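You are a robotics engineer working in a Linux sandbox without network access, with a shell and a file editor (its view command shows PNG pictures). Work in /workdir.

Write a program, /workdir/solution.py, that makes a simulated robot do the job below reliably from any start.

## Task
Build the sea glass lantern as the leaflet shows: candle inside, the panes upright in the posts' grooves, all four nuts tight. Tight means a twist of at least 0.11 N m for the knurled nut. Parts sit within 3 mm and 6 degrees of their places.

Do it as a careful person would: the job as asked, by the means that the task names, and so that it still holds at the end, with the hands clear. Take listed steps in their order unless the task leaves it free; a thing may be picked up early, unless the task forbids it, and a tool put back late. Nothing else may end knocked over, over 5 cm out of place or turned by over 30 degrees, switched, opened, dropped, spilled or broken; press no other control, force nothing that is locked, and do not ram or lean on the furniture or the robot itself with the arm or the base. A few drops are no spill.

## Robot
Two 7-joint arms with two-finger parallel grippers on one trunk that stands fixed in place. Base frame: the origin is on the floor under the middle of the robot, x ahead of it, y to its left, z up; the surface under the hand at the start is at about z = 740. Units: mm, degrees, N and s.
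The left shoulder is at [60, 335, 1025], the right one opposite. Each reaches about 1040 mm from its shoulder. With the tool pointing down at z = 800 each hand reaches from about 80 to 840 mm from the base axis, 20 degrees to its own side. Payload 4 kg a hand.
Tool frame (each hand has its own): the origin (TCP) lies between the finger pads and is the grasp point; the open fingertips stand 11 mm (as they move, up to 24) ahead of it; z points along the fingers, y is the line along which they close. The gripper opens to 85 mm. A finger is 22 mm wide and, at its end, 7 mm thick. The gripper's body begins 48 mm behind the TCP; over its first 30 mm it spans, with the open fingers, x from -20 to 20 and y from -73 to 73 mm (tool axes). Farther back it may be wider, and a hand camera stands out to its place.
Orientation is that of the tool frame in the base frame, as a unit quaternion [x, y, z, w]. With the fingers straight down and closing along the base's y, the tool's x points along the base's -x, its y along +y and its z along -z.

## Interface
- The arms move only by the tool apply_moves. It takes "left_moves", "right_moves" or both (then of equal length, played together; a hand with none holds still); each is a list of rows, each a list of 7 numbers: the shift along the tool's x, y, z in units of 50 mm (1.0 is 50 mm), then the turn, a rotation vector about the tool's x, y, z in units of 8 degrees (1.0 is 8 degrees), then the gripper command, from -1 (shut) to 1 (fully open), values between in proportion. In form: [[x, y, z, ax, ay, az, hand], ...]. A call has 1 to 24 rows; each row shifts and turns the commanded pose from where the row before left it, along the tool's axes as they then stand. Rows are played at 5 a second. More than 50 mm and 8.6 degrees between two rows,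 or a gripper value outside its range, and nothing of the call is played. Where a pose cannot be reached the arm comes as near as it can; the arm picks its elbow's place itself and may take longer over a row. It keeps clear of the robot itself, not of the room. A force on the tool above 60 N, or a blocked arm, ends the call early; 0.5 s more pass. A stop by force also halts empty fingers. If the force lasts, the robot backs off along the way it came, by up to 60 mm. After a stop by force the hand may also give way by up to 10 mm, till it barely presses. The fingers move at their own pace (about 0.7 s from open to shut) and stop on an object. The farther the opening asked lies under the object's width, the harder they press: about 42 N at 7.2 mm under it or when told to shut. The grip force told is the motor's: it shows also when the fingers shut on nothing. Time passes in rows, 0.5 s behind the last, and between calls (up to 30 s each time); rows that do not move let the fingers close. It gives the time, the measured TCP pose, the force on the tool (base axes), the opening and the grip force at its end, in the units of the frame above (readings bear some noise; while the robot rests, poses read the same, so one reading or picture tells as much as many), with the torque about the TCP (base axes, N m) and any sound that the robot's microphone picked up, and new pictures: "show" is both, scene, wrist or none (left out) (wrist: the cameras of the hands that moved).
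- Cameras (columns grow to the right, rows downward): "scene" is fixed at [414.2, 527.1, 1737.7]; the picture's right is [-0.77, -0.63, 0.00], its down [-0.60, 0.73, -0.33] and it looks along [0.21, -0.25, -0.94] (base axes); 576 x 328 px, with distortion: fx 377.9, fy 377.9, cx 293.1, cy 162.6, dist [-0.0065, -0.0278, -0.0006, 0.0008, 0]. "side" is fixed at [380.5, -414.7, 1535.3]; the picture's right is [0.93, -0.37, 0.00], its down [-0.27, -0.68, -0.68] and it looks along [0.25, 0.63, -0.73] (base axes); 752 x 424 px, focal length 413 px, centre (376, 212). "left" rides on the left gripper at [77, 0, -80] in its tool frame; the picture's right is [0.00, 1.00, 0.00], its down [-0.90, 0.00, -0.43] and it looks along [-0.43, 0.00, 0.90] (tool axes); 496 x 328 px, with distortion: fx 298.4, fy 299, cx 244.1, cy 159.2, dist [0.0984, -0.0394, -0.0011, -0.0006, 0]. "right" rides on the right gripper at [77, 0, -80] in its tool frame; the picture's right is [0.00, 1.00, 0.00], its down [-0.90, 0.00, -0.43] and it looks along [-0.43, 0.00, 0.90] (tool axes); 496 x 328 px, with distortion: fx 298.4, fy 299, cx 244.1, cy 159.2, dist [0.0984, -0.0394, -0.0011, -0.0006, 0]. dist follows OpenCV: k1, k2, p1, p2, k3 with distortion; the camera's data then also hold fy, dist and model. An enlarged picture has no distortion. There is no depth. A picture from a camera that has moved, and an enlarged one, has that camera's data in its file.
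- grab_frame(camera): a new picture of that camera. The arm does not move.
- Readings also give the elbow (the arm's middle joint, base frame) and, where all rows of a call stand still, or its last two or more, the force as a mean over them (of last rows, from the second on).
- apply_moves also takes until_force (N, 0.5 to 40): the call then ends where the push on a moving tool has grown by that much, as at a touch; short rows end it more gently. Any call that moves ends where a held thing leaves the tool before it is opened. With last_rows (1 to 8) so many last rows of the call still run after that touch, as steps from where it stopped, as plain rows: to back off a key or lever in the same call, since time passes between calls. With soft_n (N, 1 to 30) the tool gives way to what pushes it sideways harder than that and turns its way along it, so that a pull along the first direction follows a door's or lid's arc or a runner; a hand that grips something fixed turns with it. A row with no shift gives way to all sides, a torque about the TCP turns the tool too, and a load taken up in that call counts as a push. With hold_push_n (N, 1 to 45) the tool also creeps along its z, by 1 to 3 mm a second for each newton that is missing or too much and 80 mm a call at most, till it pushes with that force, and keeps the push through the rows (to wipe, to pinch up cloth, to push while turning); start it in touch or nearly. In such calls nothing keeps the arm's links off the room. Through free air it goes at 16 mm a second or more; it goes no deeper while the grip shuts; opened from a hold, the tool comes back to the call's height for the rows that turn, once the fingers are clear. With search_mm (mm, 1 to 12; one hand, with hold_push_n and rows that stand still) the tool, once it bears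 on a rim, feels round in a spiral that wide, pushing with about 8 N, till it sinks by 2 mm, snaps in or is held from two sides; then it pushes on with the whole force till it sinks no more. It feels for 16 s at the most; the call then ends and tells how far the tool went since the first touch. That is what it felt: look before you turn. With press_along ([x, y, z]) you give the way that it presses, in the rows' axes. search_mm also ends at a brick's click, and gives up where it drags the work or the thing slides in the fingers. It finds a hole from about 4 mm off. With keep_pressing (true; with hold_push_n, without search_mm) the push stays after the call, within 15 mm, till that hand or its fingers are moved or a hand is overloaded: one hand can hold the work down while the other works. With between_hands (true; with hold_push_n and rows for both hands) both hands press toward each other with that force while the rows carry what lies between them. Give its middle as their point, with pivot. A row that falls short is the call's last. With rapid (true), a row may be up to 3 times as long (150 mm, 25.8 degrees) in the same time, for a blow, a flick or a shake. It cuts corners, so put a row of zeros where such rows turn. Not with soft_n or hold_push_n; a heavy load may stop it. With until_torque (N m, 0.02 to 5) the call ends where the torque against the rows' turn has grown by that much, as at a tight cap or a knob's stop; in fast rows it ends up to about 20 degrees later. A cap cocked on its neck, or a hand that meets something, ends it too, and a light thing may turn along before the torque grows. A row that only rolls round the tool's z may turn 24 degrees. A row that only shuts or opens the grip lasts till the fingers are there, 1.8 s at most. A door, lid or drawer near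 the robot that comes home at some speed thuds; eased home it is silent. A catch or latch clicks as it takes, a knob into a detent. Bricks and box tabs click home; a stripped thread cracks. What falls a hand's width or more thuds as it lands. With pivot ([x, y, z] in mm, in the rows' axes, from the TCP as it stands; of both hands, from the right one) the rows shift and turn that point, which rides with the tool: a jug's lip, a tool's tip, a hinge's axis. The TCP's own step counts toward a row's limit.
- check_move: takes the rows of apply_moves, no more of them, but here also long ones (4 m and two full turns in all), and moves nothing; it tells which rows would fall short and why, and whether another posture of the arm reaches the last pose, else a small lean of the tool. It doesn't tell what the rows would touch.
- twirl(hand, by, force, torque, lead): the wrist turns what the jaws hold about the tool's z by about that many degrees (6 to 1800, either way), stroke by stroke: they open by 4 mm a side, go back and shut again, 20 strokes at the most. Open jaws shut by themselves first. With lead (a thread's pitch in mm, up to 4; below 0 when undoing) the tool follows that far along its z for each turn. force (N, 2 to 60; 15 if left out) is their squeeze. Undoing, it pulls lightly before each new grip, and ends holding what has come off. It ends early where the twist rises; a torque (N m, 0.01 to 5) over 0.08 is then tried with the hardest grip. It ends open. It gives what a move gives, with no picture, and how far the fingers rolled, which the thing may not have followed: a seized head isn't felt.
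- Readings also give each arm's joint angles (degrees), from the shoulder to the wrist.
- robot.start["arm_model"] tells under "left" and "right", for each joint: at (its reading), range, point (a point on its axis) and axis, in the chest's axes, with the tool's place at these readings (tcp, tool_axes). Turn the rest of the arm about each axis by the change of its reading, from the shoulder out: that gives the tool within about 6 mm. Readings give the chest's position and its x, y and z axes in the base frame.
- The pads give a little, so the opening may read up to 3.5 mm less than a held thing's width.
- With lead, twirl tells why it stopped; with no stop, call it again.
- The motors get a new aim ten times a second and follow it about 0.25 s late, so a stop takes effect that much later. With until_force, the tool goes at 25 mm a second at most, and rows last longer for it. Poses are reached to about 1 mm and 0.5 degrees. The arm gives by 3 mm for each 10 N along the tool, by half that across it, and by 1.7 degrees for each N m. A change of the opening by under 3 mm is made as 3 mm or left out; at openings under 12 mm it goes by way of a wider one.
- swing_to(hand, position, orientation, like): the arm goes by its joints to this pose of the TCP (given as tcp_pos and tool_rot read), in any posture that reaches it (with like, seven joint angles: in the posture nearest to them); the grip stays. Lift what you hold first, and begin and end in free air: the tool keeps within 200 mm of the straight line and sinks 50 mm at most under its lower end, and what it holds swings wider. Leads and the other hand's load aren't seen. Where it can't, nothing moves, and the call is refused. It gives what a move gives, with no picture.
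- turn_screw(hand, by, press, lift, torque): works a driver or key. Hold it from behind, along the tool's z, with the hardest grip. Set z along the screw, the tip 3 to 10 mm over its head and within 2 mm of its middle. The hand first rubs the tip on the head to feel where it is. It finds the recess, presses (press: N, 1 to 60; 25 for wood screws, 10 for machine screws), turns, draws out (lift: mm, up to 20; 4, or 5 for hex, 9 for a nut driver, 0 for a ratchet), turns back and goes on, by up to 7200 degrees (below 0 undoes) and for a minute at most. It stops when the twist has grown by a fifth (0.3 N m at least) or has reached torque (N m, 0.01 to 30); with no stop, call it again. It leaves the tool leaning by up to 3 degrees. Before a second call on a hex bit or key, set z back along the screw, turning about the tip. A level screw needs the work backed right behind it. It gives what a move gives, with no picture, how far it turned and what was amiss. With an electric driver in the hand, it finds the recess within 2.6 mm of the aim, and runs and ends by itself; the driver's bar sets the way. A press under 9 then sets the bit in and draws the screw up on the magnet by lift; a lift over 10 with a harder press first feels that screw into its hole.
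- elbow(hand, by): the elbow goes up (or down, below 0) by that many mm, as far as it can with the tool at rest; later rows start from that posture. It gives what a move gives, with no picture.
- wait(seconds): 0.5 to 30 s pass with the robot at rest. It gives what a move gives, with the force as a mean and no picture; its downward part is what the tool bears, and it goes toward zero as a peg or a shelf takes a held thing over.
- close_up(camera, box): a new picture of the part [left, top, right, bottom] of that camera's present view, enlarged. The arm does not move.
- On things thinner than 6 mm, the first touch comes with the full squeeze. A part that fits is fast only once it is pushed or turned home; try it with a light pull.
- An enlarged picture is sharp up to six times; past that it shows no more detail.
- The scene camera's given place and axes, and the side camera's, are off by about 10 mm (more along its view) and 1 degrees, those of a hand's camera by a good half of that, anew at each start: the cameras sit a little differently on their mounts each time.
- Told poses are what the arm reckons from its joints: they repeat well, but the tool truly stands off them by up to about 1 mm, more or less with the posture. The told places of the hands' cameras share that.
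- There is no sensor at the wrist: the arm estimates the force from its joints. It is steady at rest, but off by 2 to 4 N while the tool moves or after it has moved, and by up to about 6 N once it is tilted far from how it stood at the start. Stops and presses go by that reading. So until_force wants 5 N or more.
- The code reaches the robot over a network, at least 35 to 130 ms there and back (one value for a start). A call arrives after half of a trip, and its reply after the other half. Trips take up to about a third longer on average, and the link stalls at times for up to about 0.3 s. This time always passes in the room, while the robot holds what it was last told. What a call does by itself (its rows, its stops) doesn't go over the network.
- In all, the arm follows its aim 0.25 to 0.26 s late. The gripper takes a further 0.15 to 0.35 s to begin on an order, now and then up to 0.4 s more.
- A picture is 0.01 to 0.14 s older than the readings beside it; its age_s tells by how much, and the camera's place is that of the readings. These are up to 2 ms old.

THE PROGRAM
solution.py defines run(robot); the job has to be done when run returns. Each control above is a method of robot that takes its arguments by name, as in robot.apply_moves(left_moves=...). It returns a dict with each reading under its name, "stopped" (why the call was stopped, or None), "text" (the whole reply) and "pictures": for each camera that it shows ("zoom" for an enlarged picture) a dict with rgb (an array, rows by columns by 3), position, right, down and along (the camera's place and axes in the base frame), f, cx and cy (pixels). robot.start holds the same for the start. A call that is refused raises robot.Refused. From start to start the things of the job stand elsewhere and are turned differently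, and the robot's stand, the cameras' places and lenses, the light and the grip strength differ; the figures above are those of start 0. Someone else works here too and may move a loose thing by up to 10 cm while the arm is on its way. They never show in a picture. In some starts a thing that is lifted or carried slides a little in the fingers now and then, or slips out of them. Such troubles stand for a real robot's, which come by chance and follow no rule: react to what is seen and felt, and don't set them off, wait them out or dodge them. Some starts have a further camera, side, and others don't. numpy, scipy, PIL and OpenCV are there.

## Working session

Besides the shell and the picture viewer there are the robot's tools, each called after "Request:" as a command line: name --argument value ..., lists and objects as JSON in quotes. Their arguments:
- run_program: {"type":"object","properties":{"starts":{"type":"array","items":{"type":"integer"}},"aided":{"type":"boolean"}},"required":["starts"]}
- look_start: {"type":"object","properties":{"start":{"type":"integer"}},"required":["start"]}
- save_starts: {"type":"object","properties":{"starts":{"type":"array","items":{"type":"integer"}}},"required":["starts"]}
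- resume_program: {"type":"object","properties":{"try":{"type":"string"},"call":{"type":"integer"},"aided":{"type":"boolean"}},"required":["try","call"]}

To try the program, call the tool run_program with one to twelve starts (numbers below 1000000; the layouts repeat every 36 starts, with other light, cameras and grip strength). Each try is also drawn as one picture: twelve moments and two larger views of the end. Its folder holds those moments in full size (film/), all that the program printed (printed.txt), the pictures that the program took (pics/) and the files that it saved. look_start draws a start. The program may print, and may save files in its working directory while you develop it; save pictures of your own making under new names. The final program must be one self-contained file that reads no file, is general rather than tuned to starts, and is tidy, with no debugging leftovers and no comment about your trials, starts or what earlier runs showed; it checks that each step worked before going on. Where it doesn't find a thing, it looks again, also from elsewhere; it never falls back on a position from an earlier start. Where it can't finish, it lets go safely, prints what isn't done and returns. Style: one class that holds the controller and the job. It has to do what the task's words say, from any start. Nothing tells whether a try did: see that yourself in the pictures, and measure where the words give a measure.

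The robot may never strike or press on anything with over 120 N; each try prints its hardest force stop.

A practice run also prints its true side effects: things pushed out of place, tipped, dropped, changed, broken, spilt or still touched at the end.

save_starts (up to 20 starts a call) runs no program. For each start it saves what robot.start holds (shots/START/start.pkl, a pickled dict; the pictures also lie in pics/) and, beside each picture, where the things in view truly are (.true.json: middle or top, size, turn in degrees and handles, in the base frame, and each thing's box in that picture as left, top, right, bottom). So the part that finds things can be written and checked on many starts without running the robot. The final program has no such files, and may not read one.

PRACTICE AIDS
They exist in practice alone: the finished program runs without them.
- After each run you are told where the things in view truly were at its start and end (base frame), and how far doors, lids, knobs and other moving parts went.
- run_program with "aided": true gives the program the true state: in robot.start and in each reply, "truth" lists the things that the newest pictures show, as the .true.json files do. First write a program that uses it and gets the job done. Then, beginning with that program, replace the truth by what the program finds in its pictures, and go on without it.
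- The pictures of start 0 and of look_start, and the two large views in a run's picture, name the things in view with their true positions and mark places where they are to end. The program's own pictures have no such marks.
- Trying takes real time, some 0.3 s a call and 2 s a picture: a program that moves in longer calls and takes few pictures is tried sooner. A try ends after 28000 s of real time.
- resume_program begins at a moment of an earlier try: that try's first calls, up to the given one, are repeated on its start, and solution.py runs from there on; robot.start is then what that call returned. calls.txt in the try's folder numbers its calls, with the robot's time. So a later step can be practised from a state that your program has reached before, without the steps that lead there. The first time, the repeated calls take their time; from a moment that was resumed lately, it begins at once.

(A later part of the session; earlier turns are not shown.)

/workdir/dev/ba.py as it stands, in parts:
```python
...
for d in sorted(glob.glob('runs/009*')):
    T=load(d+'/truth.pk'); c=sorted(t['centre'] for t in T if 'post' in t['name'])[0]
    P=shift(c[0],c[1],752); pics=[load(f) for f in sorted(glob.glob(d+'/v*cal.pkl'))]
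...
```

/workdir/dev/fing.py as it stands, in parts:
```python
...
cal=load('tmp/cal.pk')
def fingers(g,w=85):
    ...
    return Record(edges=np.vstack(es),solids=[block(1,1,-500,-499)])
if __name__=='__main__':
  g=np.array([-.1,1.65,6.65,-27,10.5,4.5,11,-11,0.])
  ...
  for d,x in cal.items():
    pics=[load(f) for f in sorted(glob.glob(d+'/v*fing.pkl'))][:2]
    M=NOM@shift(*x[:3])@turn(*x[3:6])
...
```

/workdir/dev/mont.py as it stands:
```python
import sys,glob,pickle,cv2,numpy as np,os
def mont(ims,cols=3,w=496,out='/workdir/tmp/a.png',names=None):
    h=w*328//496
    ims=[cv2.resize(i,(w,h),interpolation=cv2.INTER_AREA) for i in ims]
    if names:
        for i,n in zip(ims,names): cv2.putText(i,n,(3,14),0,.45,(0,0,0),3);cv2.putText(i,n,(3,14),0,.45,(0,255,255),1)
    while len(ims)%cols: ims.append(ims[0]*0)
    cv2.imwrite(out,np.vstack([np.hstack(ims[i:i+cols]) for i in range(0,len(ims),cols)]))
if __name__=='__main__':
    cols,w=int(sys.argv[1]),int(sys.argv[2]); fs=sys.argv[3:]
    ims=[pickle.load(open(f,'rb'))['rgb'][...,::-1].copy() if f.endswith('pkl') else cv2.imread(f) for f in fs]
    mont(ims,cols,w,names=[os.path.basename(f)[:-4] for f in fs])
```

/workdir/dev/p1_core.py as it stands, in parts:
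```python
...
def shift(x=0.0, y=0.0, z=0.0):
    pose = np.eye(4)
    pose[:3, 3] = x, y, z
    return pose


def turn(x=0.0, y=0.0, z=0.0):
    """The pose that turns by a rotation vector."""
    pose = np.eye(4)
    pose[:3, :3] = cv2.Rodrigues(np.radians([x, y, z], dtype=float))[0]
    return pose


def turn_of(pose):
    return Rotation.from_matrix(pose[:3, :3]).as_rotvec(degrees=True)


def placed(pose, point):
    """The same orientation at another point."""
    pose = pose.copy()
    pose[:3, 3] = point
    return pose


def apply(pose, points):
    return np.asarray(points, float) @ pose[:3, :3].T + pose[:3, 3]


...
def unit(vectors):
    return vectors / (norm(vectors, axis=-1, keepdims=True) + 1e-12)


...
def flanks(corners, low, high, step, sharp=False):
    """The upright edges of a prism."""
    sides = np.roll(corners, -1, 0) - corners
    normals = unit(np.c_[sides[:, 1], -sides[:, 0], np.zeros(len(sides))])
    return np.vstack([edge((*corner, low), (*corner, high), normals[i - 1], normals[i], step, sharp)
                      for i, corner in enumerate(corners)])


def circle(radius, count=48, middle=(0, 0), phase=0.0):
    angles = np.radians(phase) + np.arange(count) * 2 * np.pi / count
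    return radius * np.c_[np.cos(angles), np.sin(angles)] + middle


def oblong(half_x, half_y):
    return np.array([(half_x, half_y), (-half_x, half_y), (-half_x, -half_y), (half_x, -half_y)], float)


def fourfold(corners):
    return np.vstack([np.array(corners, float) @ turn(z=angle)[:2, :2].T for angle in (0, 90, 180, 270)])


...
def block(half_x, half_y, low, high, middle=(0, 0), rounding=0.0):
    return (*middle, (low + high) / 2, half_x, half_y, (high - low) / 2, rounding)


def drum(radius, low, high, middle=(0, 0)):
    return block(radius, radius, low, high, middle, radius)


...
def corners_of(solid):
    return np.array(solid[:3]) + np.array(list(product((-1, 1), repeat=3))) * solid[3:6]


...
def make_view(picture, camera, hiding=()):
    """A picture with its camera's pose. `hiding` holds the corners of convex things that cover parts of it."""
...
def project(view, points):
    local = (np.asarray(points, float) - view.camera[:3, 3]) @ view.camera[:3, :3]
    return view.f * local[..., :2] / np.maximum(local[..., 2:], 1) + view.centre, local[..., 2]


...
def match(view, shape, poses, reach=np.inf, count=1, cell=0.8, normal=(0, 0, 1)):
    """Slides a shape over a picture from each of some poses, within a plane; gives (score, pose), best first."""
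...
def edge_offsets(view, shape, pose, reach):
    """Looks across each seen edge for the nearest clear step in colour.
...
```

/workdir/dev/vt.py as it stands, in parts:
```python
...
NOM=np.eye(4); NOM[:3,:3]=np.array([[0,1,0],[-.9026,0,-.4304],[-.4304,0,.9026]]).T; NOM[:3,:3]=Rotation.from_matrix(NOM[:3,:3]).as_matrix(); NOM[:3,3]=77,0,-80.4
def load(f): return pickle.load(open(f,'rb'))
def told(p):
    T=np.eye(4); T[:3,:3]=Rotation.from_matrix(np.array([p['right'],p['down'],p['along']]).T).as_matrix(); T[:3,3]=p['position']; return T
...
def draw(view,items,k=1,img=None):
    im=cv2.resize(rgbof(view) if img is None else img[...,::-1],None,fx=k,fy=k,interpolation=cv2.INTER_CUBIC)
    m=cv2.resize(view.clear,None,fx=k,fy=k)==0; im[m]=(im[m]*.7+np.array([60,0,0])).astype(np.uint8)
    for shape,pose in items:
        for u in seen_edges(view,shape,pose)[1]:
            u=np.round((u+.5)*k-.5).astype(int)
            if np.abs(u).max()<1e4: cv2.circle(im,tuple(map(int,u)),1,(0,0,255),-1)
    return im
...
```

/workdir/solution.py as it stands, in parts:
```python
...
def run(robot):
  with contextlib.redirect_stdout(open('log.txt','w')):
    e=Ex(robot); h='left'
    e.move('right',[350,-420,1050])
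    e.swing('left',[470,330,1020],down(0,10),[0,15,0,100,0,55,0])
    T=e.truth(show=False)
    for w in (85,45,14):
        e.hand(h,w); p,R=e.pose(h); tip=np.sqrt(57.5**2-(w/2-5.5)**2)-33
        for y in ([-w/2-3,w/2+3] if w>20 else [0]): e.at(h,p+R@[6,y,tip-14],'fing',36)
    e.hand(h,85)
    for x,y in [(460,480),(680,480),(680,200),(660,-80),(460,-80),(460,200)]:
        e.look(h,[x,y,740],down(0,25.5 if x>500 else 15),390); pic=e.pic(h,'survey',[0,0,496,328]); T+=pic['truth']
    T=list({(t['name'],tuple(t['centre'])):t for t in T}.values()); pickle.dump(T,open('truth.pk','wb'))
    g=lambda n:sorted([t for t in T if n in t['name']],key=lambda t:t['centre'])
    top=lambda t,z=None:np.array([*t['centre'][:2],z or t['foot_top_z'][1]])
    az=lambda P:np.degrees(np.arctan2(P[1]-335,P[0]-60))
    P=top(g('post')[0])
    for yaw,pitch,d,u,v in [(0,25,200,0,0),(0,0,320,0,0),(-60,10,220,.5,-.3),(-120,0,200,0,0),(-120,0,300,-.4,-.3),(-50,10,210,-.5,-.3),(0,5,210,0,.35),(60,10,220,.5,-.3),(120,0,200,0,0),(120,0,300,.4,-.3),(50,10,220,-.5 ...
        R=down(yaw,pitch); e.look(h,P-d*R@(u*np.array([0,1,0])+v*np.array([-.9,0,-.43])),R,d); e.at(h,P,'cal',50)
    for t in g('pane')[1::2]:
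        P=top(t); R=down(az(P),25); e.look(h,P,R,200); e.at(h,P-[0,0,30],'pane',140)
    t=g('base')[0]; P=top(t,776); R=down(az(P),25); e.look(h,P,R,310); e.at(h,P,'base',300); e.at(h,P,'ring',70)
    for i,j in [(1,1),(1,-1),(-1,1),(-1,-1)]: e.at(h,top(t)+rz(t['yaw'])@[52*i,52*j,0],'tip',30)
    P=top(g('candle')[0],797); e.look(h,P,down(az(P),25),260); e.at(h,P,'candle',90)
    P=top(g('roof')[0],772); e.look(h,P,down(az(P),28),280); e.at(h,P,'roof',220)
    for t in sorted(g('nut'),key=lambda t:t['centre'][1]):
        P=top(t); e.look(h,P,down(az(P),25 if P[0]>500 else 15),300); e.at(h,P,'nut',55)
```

View /workdir/tmp/a.png

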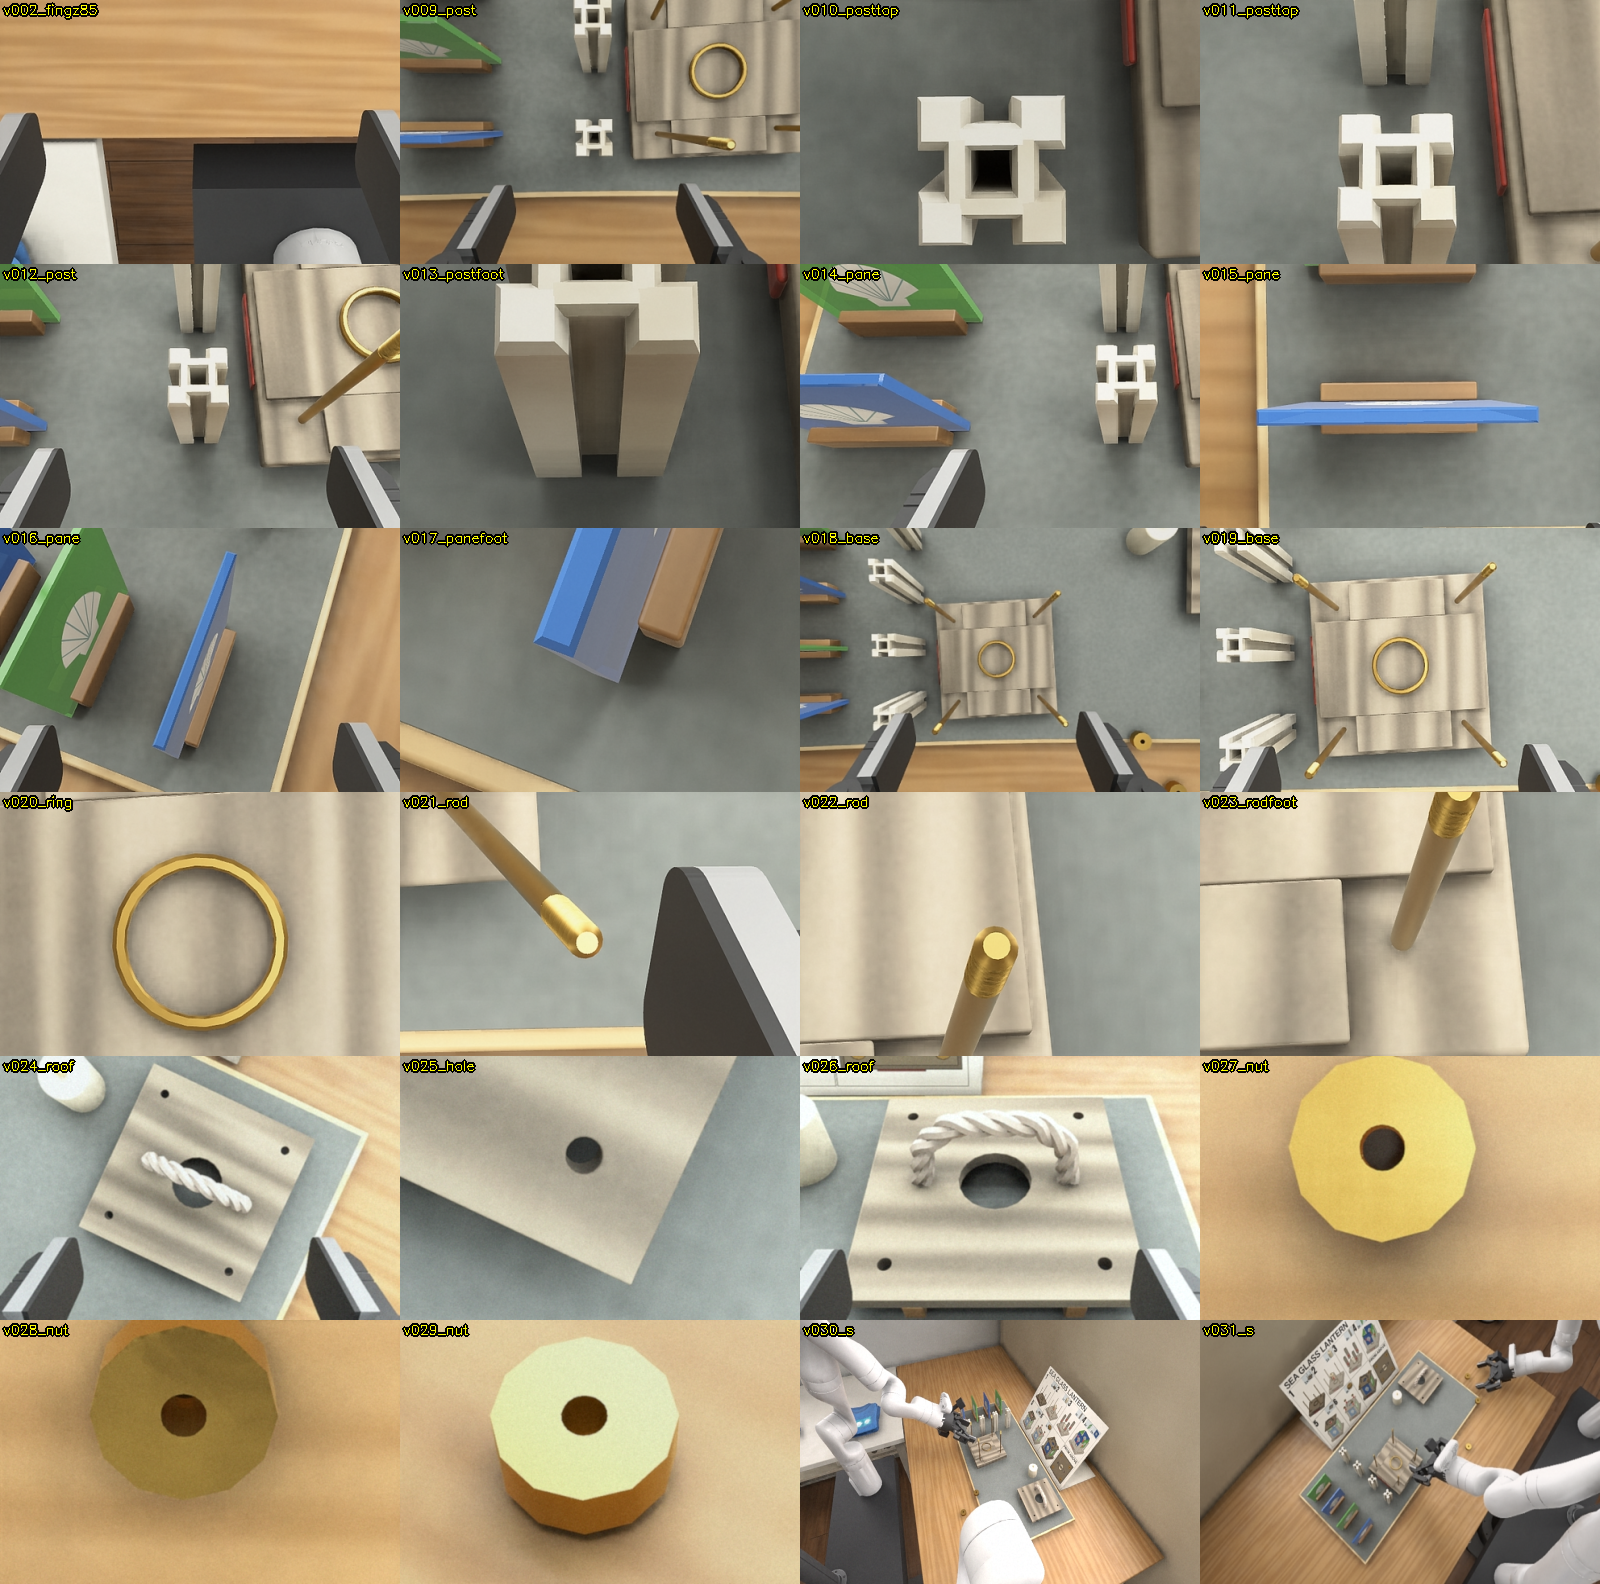

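```bash
cd /workdir && cat > dev/geo.py <<'E'
from fing import *
G=np.array([.12,1.7,6.75,-26.7,10.75,4.9,11,-10.93,.05]); F=fingers(G)
def toolof(p):
    T=np.eye(4);T[:3,3],T[:3,:3]=p['tool'];return T
MOUNT={}
for d,x in cal.items():
    pics=[load(f) for f in sorted(glob.glob(d+'/v*fing.pkl'))][:2]
    M=NOM@shift(*x[:3])@turn(*x[3:6]); vs=[make_view(p,M) for p in pics]
    s,Q=fit(vs,F,np.eye(4),[3,3,3,0,0,0]); s,Q=fit(vs,F,Q,[9,9,9,9,9,9],(.5,.3,.2,.2,.2)); MOUNT[d]=inv(Q)@M
def hand(w):
    tip=np.sqrt(57.5**2-(w/2-5.5)**2)-33
    return [corners_of(b) for s in (1,-1) for b in (block(12,4.5,tip-40,tip+1,(0,s*(w/2+3.4))),block(15,14,tip-80,tip-11,(0,s*(w/2+14))))]
def V(d,pat):
    out=[]
    for f in sorted(glob.glob(d+'/v*'+pat+'.pkl')):
        p=load(f); T=told(p)@inv(NOM); out.append(make_view(p,T@MOUNT[d],[apply(T,c) for c in hand(p['width'])]))
    return out
def truth(d,n): return sorted([t for t in load(d+'/truth.pk') if n in t['name']],key=lambda t:t['centre'])
def tp(t,z=None): return shift(*t['centre'][:2],t['foot_top_z'][0] if z is None else z)@turn(z=t.get('yaw') or 0)
def optimise(make,g,data,free,steps=(.4,.2,.1),reach=1.,idx=None):
    g=np.array(g,float)
    def cost(g,upd=False):
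        S=make(g);c=[]
        for dd in data:
            s,Q=fit(dd[0],S,dd[1],free,(reach,reach*.6))
            r=np.vstack([edge_offsets(v,S,Q,reach) for v in dd[0]]); c.append(np.average(np.minimum(r[:,6]**2,(.6*reach)**2),weights=r[:,7]+1e-9))
            if upd: print('  ',Q[:3,3]-dd[2][:3,3],turn_of(Q@inv(dd[2])),'%.3f %.2f'%(c[-1]**.5,s)); dd[1]=Q
        return np.mean(c)**.5
    best=cost(g)
    for st in steps:
        for rep in range(2):
            for i in (idx or range(len(g))):
                for sg in (1,-1):
                    while True:
                        h=g.copy();h[i]+=sg*st;c=cost(h)
                        if c<best-1e-5: best,g=c,h
                        else: break
    print(np.round(g,2).tolist(),best); cost(g,True); return g
RODS=oblong(52,52)
def base(g):
    h,dw,dl,ro,ri,rh,rr,tr,tl,lo=g
    es=[rim(oblong(h,h),20,1,3),rim(oblong(h,h),lo,-1,3),flanks(oblong(h,h),1,19,3),rim(fourfold([(dl,-dw),(dl,dw),(dw,dw)]),24,1,3),rim(circle(ro),24+rh,1,3),rim(circle(ro),24,-1,3),rim(circle(ri)[::-1],24+rh,1,3)]
    for m in RODS: es+=[flanks(circle(rr,24,m),22,140-tl,3),rim(circle(tr,12,m),140,1,3)]
    return Record(edges=np.vstack(es),solids=[block(h,h,0,20),block(dl,dw,20,24),block(dw,dl,20,24)]+[drum(2,20,138,m) for m in RODS])
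def roof(g):
    h,r,R,t=g
    return Record(edges=np.vstack([rim(oblong(h,h),t,1,3),rim(oblong(h,h),0,-1,3),rim(circle(R)[::-1],t,1,3)]+[rim(circle(r,20,m)[::-1],t,1,3) for m in RODS]),solids=[block(h,h,0,t)])
def candle(g):
    r,h=g
    return Record(edges=np.vstack([rim(circle(r),h,1,3),rim(circle(r),0,-1,3),flanks(circle(r),0,h,2)]),solids=[drum(r,0,h)])
def nut(g):
    R,r=g
    return Record(edges=np.vstack([rim(circle(R,12,phase=15),12,1,1),rim(circle(r,24)[::-1],12,1,3)]),solids=[drum(11,3,12)])
def pane(g):
    w,t,h,lo=g
    return Record(edges=np.vstack([rim(oblong(w,t),h,1,2),rim(oblong(w,t),lo,-1,2),flanks(oblong(w,t),lo,h,2)]),solids=[block(w,t,0,h),block(36,11.5,0,22)])
if __name__=='__main__':
    ims=[]
    for name,make,g,pat,fr in [('base',base,[75,40,72,23,20,3,2.5,1.5,2,1],('base','ring','tip'),[9,9,1,.1,.1,5]),('roof',roof,[70,3.3,18,8],('roof',),[9,9,1,.1,.1,5]),('candle',candle,[19,45],('candle','survey'),[9,9,.5,.1,.1,0]),('nut',nut,[11.4,2.8],('034_nut',),[9,9,.3,.1,.1,20]),('pane',pane,[44.5,2.5,94,1],('023_pane','024_pane','007_survey'),[9,9,.3,3,3,5])]:
        data=[]
        for d in cal:
            vs=sum([V(d,p) for p in pat],[]); ts=truth(d,name)
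            t=sorted(ts,key=lambda t:t['centre'][1])[1] if name=='nut' else ts[1] if name=='pane' else ts[0]
            P=tp(t)
            if name=='pane': P=placed(turn(z=90),P[:3,3])
            Q=match(vs[0],make(g),[P@turn(z=a) for a in (range(0,30,5) if name=='nut' else [0])],5,cell=.3)[0][1]
            data.append([vs,fit(vs,make(g),Q,fr)[1],P])
        print(name); g=optimise(make,g,data,fr,steps=(.4,.2,.1,.05) if name=='nut' else (.4,.1)); ims+=[draw(v,[(make(g),data[0][1])],2) for v in data[0][0][:3 if name in('base','pane') else 1]]
    mont(ims,3,600)
E
time python3 dev/geo.py
```

```text
base
[74.4, 40.1, 70.6, 23.2, 20.3, 2.2, 2.3, 1.6, 3.7, 1.0] 0.25142839465660494
   [2.69 0.04 1.05] [-0.18 -0.4  -0.34] 0.277 0.89
   [-0.54 -1.12  0.58] [-0.12  0.02 -0.47] 0.234 0.90
   [0.97 0.37 0.53] [-0.09 -0.16  0.42] 0.234 0.90
   [ 1.31 -0.78  0.51] [-0.04 -0.11  0.39] 0.244 0.89
   [ 0.69 -0.78  0.91] [-0.35 -0.21  0.01] 0.300 0.85
   [0.98 0.07 1.01] [-0.11 -0.19  0.01] 0.208 0.91
   [-0.38  0.91  0.13] [ 0.08 -0.19  0.41] 0.222 0.88
   [ 0.97 -0.18  0.72] [-0.12 -0.19 -0.3 ] 0.279 0.86
roof
[69.9, 3.2, 17.8, 8.1] 0.1421313754052494
   [ 1.42 -0.12  1.45] [ 0.02 -0.07 -0.04] 0.134 0.86
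   [-0.54 -0.05  0.01] [0.   0.04 0.02] 0.136 0.85
   [-0.1   0.4   0.46] [ 0.03 -0.02 -0.  ] 0.141 0.86
   [0.01 0.58 0.46] [ 0.03  0.   -0.05] 0.139 0.86
   [0.72 1.38 0.09] [ 0.02 -0.05 -0.08] 0.140 0.85
   [-0.03  0.07  0.2 ] [ 0.   -0.01 -0.02] 0.138 0.86
   [ 0.52  0.89 -0.48] [ 0.07 -0.05 -0.04] 0.137 0.86
   [-0.59 -0.64  0.41] [ 0.03 -0.01 -0.05] 0.167 0.85
candle
[19.0, 45.4] 0.36648815050908257
   [1.66 0.35 0.83] [ 0.01  0.03 -0.  ] 0.328 0.82
   [-0.48 -0.19 -4.28] [ 0.01 -0.02  0.  ] 0.357 0.70
   [-0.25  0.43  0.11] [0.03 0.   0.  ] 0.381 0.70
   [ 0.33  0.45 -3.81] [ 0.   -0.04 -0.  ] 0.369 0.71
   [ 1.33  1.15 -3.97] [ 0.01 -0.02 -0.  ] 0.393 0.66
   [ 0.01 -0.08 -4.13] [-0.04  0.01  0.  ] 0.319 0.75
   [ 0.48  0.32 -0.72] [-0.    0.02  0.  ] 0.429 0.58
   [-0.2  -0.58 -4.11] [-0.03 -0.01 -0.  ] 0.344 0.81
nut
[11.6, 2.8] 0.024377672036444475
   [ 1.66 -0.46  0.02] [ 0.   -0.   15.02] 0.018 1.00
   [-0.77 -0.35 -0.02] [-0.   -0.   15.42] 0.025 1.00
   [0.08 0.75 0.01] [-0.    0.   14.52] 0.018 1.00
   [ 0.11  0.72 -0.01] [-0.   -0.   14.87] 0.023 1.00
   [ 0.77  0.57 -0.02] [-0.   -0.   15.18] 0.040 1.00
   [-0.12 -0.02 -0.01] [ 0.   -0.   14.74] 0.019 1.00
   [ 0.21  0.69 -0.01] [-0.   -0.   15.22] 0.021 1.00
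   [-0.3  -0.11  0.02] [ 0.   -0.   15.08] 0.023 1.00
pane
[44.7, 2.6, 92.4, 1.6] 0.22068731518989684
   [0.84 1.71 0.08] [0.86 0.04 0.02] 0.228 0.91
   [-1.09  0.2   0.14] [0.2  0.29 0.09] 0.254 0.94
   [-0.06  1.83 -0.71] [ 0.18 -0.51  0.3 ] 0.267 0.89
   [1.03 0.03 0.62] [-0.45 -0.5  -0.06] 0.201 0.96
   [-0.07  2.47 -0.59] [ 0.17 -0.11  0.08] 0.171 0.97
   [-0.05  0.59  0.37] [ 0.18 -0.   -0.02] 0.147 0.99
   [-0.38  2.01  0.1 ] [0.36 0.16 0.11] 0.271 0.92
   [-0.7  -0.37  0.2 ] [-0.27  0.18  0.05] 0.194 0.92
real	1m5.667s
user	1m4.700s
sys	0m0.319s
```

View /workdir/tmp/a.png

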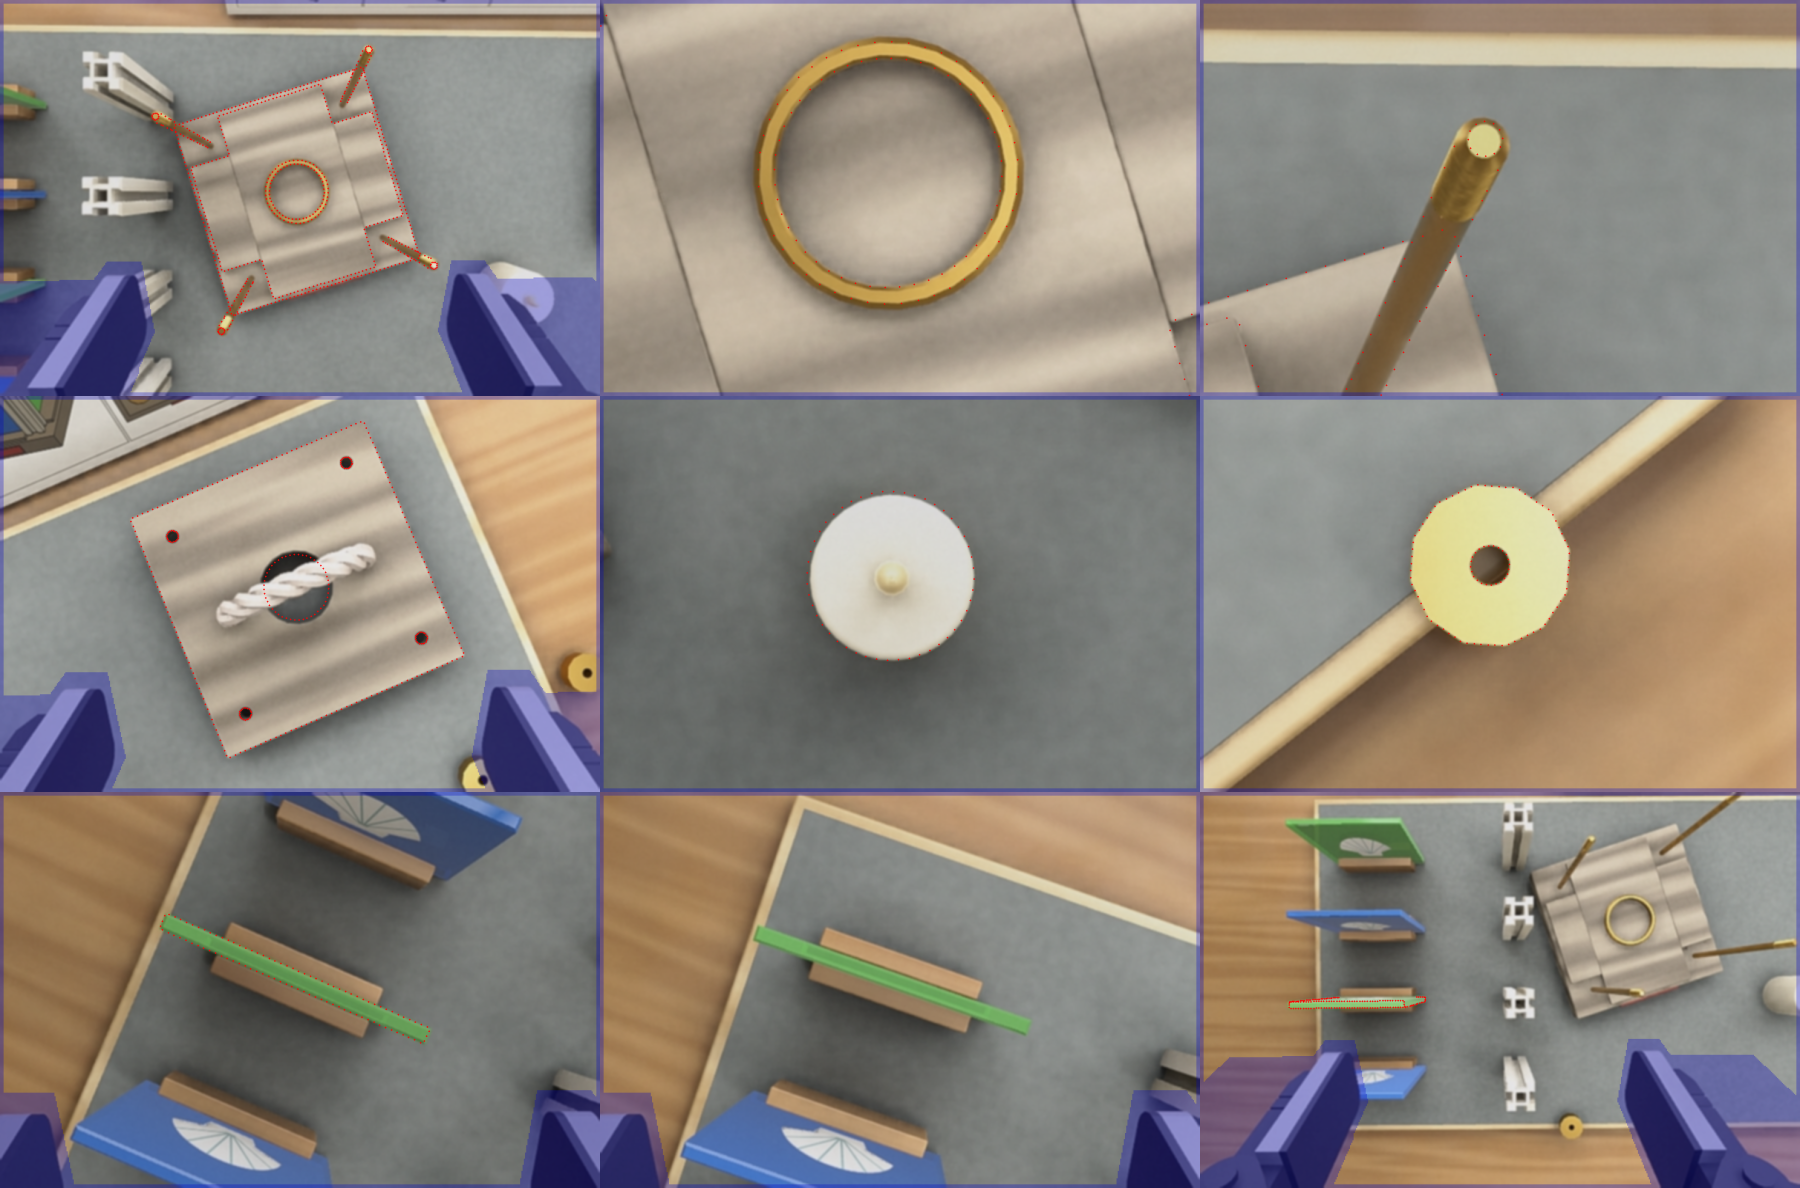

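```bash
cd /workdir && cat > tmp/t.py <<'E'
import sys; sys.path.insert(0,'dev')
from vt import *
import json
best=[]
for s in range(36):
    st=load(f'shots/{s}/start.pkl')
    for h in ('left','right'):
        T=np.eye(4);T[:3,3]=st[h+'_tcp_pos'];T[:3,:3]=Rotation.from_quat(st[h+'_tool_rot']).as_matrix()
        for c in ('side','scene'):
            if c not in st['pictures']: print('no',c,s); continue
            p=st['pictures'][c]; v=make_view(p,told(p)); u,z=project(v,apply(T,[50,0,-80]))
            d=unit(apply(inv(T),p['position']))
            if 50<u[0]<p['rgb'].shape[1]-50 and 40<u[1]<p['rgb'].shape[0]-40: best.append((z/v.f/(1+d[2]*.8)/(1.2+d[0]),s,h,c,T,v,u,z,p))
best.sort(key=lambda b:b[0]); ims=[]
for _,s,h,c,T,v,u,z,p in best[:6]:
    k=7; im=cv2.resize(p['rgb'][...,::-1],None,fx=k,fy=k,interpolation=cv2.INTER_CUBIC)
    C=project(v,apply(T@NOM,corners_of(block(25,21,-25,0))))[0]*k+3
    cv2.polylines(im,[cv2.convexHull(C.astype(np.int32))],True,(0,0,255),1)
    for q in project(v,apply(T,[[0,46,11],[0,-46,11]]))[0]*k+3: cv2.circle(im,tuple(map(int,q)),4,(0,255,0),-1)
    ims.append(cv2.getRectSubPix(im,(992,656),tuple(map(float,u*k))))
mont(ims,3,520)
print(st['arm_model']['left']['range'])
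j=json.load(open(glob.glob('shots/0/pics/*side.true.json')[0]))
for t in (j if isinstance(j,list) else j['things']):
    if not any(n in t['name'] for n in('post','nut','pane')): print(t)
print([ (np.round(load(f'shots/{s}/start.pkl')['left_tcp_pos']).tolist(),np.round(load(f'shots/{s}/start.pkl')['right_tcp_pos']).tolist()) for s in range(0,36,4)])
E
python3 tmp/t.py
```

```text
[[-175.0, 175.0], [-126.0, 126.0], [-175.0, 175.0], [2.0, 145.0], [-175.0, 175.0], [-117.0, 117.0], [-175.0, 175.0]]
{'name': 'lantern base', 'centre': [594.0, 303.0, 822.0], 'size': [150.0, 152.0, 140.0], 'yaw': -178.0, 'tilt': 0, 'foot_top_z': [752.0, 892.0], 'box': [314, 152, 389, 239]}
{'name': 'flameless candle', 'centre': [746.0, 109.0, 781.0], 'size': [38.0, 38.0, 58.0], 'yaw': 90.0, 'tilt': 0, 'foot_top_z': [752.0, 810.0], 'box': [429, 231, 447, 254]}
{'name': 'lantern roof', 'centre': [716.0, -11.0, 793.0], 'size': [140.0, 140.0, 57.0], 'yaw': -90.0, 'tilt': 0, 'foot_top_z': [764.0, 821.0], 'box': [408, 253, 496, 326]}
[([385.0, 511.0, 1008.0], [374.0, 37.0, 1051.0]), ([472.0, 526.0, 1032.0], [370.0, 70.0, 1013.0]), ([465.0, 482.0, 1078.0], [376.0, 13.0, 1072.0]), ([502.0, 460.0, 1059.0], [374.0, 33.0, 1041.0]), ([416.0, 469.0, 1079.0], [376.0, 14.0, 1030.0]), ([479.0, 567.0, 1046.0], [376.0, 18.0, 1004.0]), ([418.0, 602.0, 1084.0], [376.0, 6.0, 1004.0]), ([411.0, 508.0, 1107.0], [375.0, 24.0, 1017.0]), ([346.0, 511.0, 999.0], [375.0, 31.0, 1048.0])]
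```

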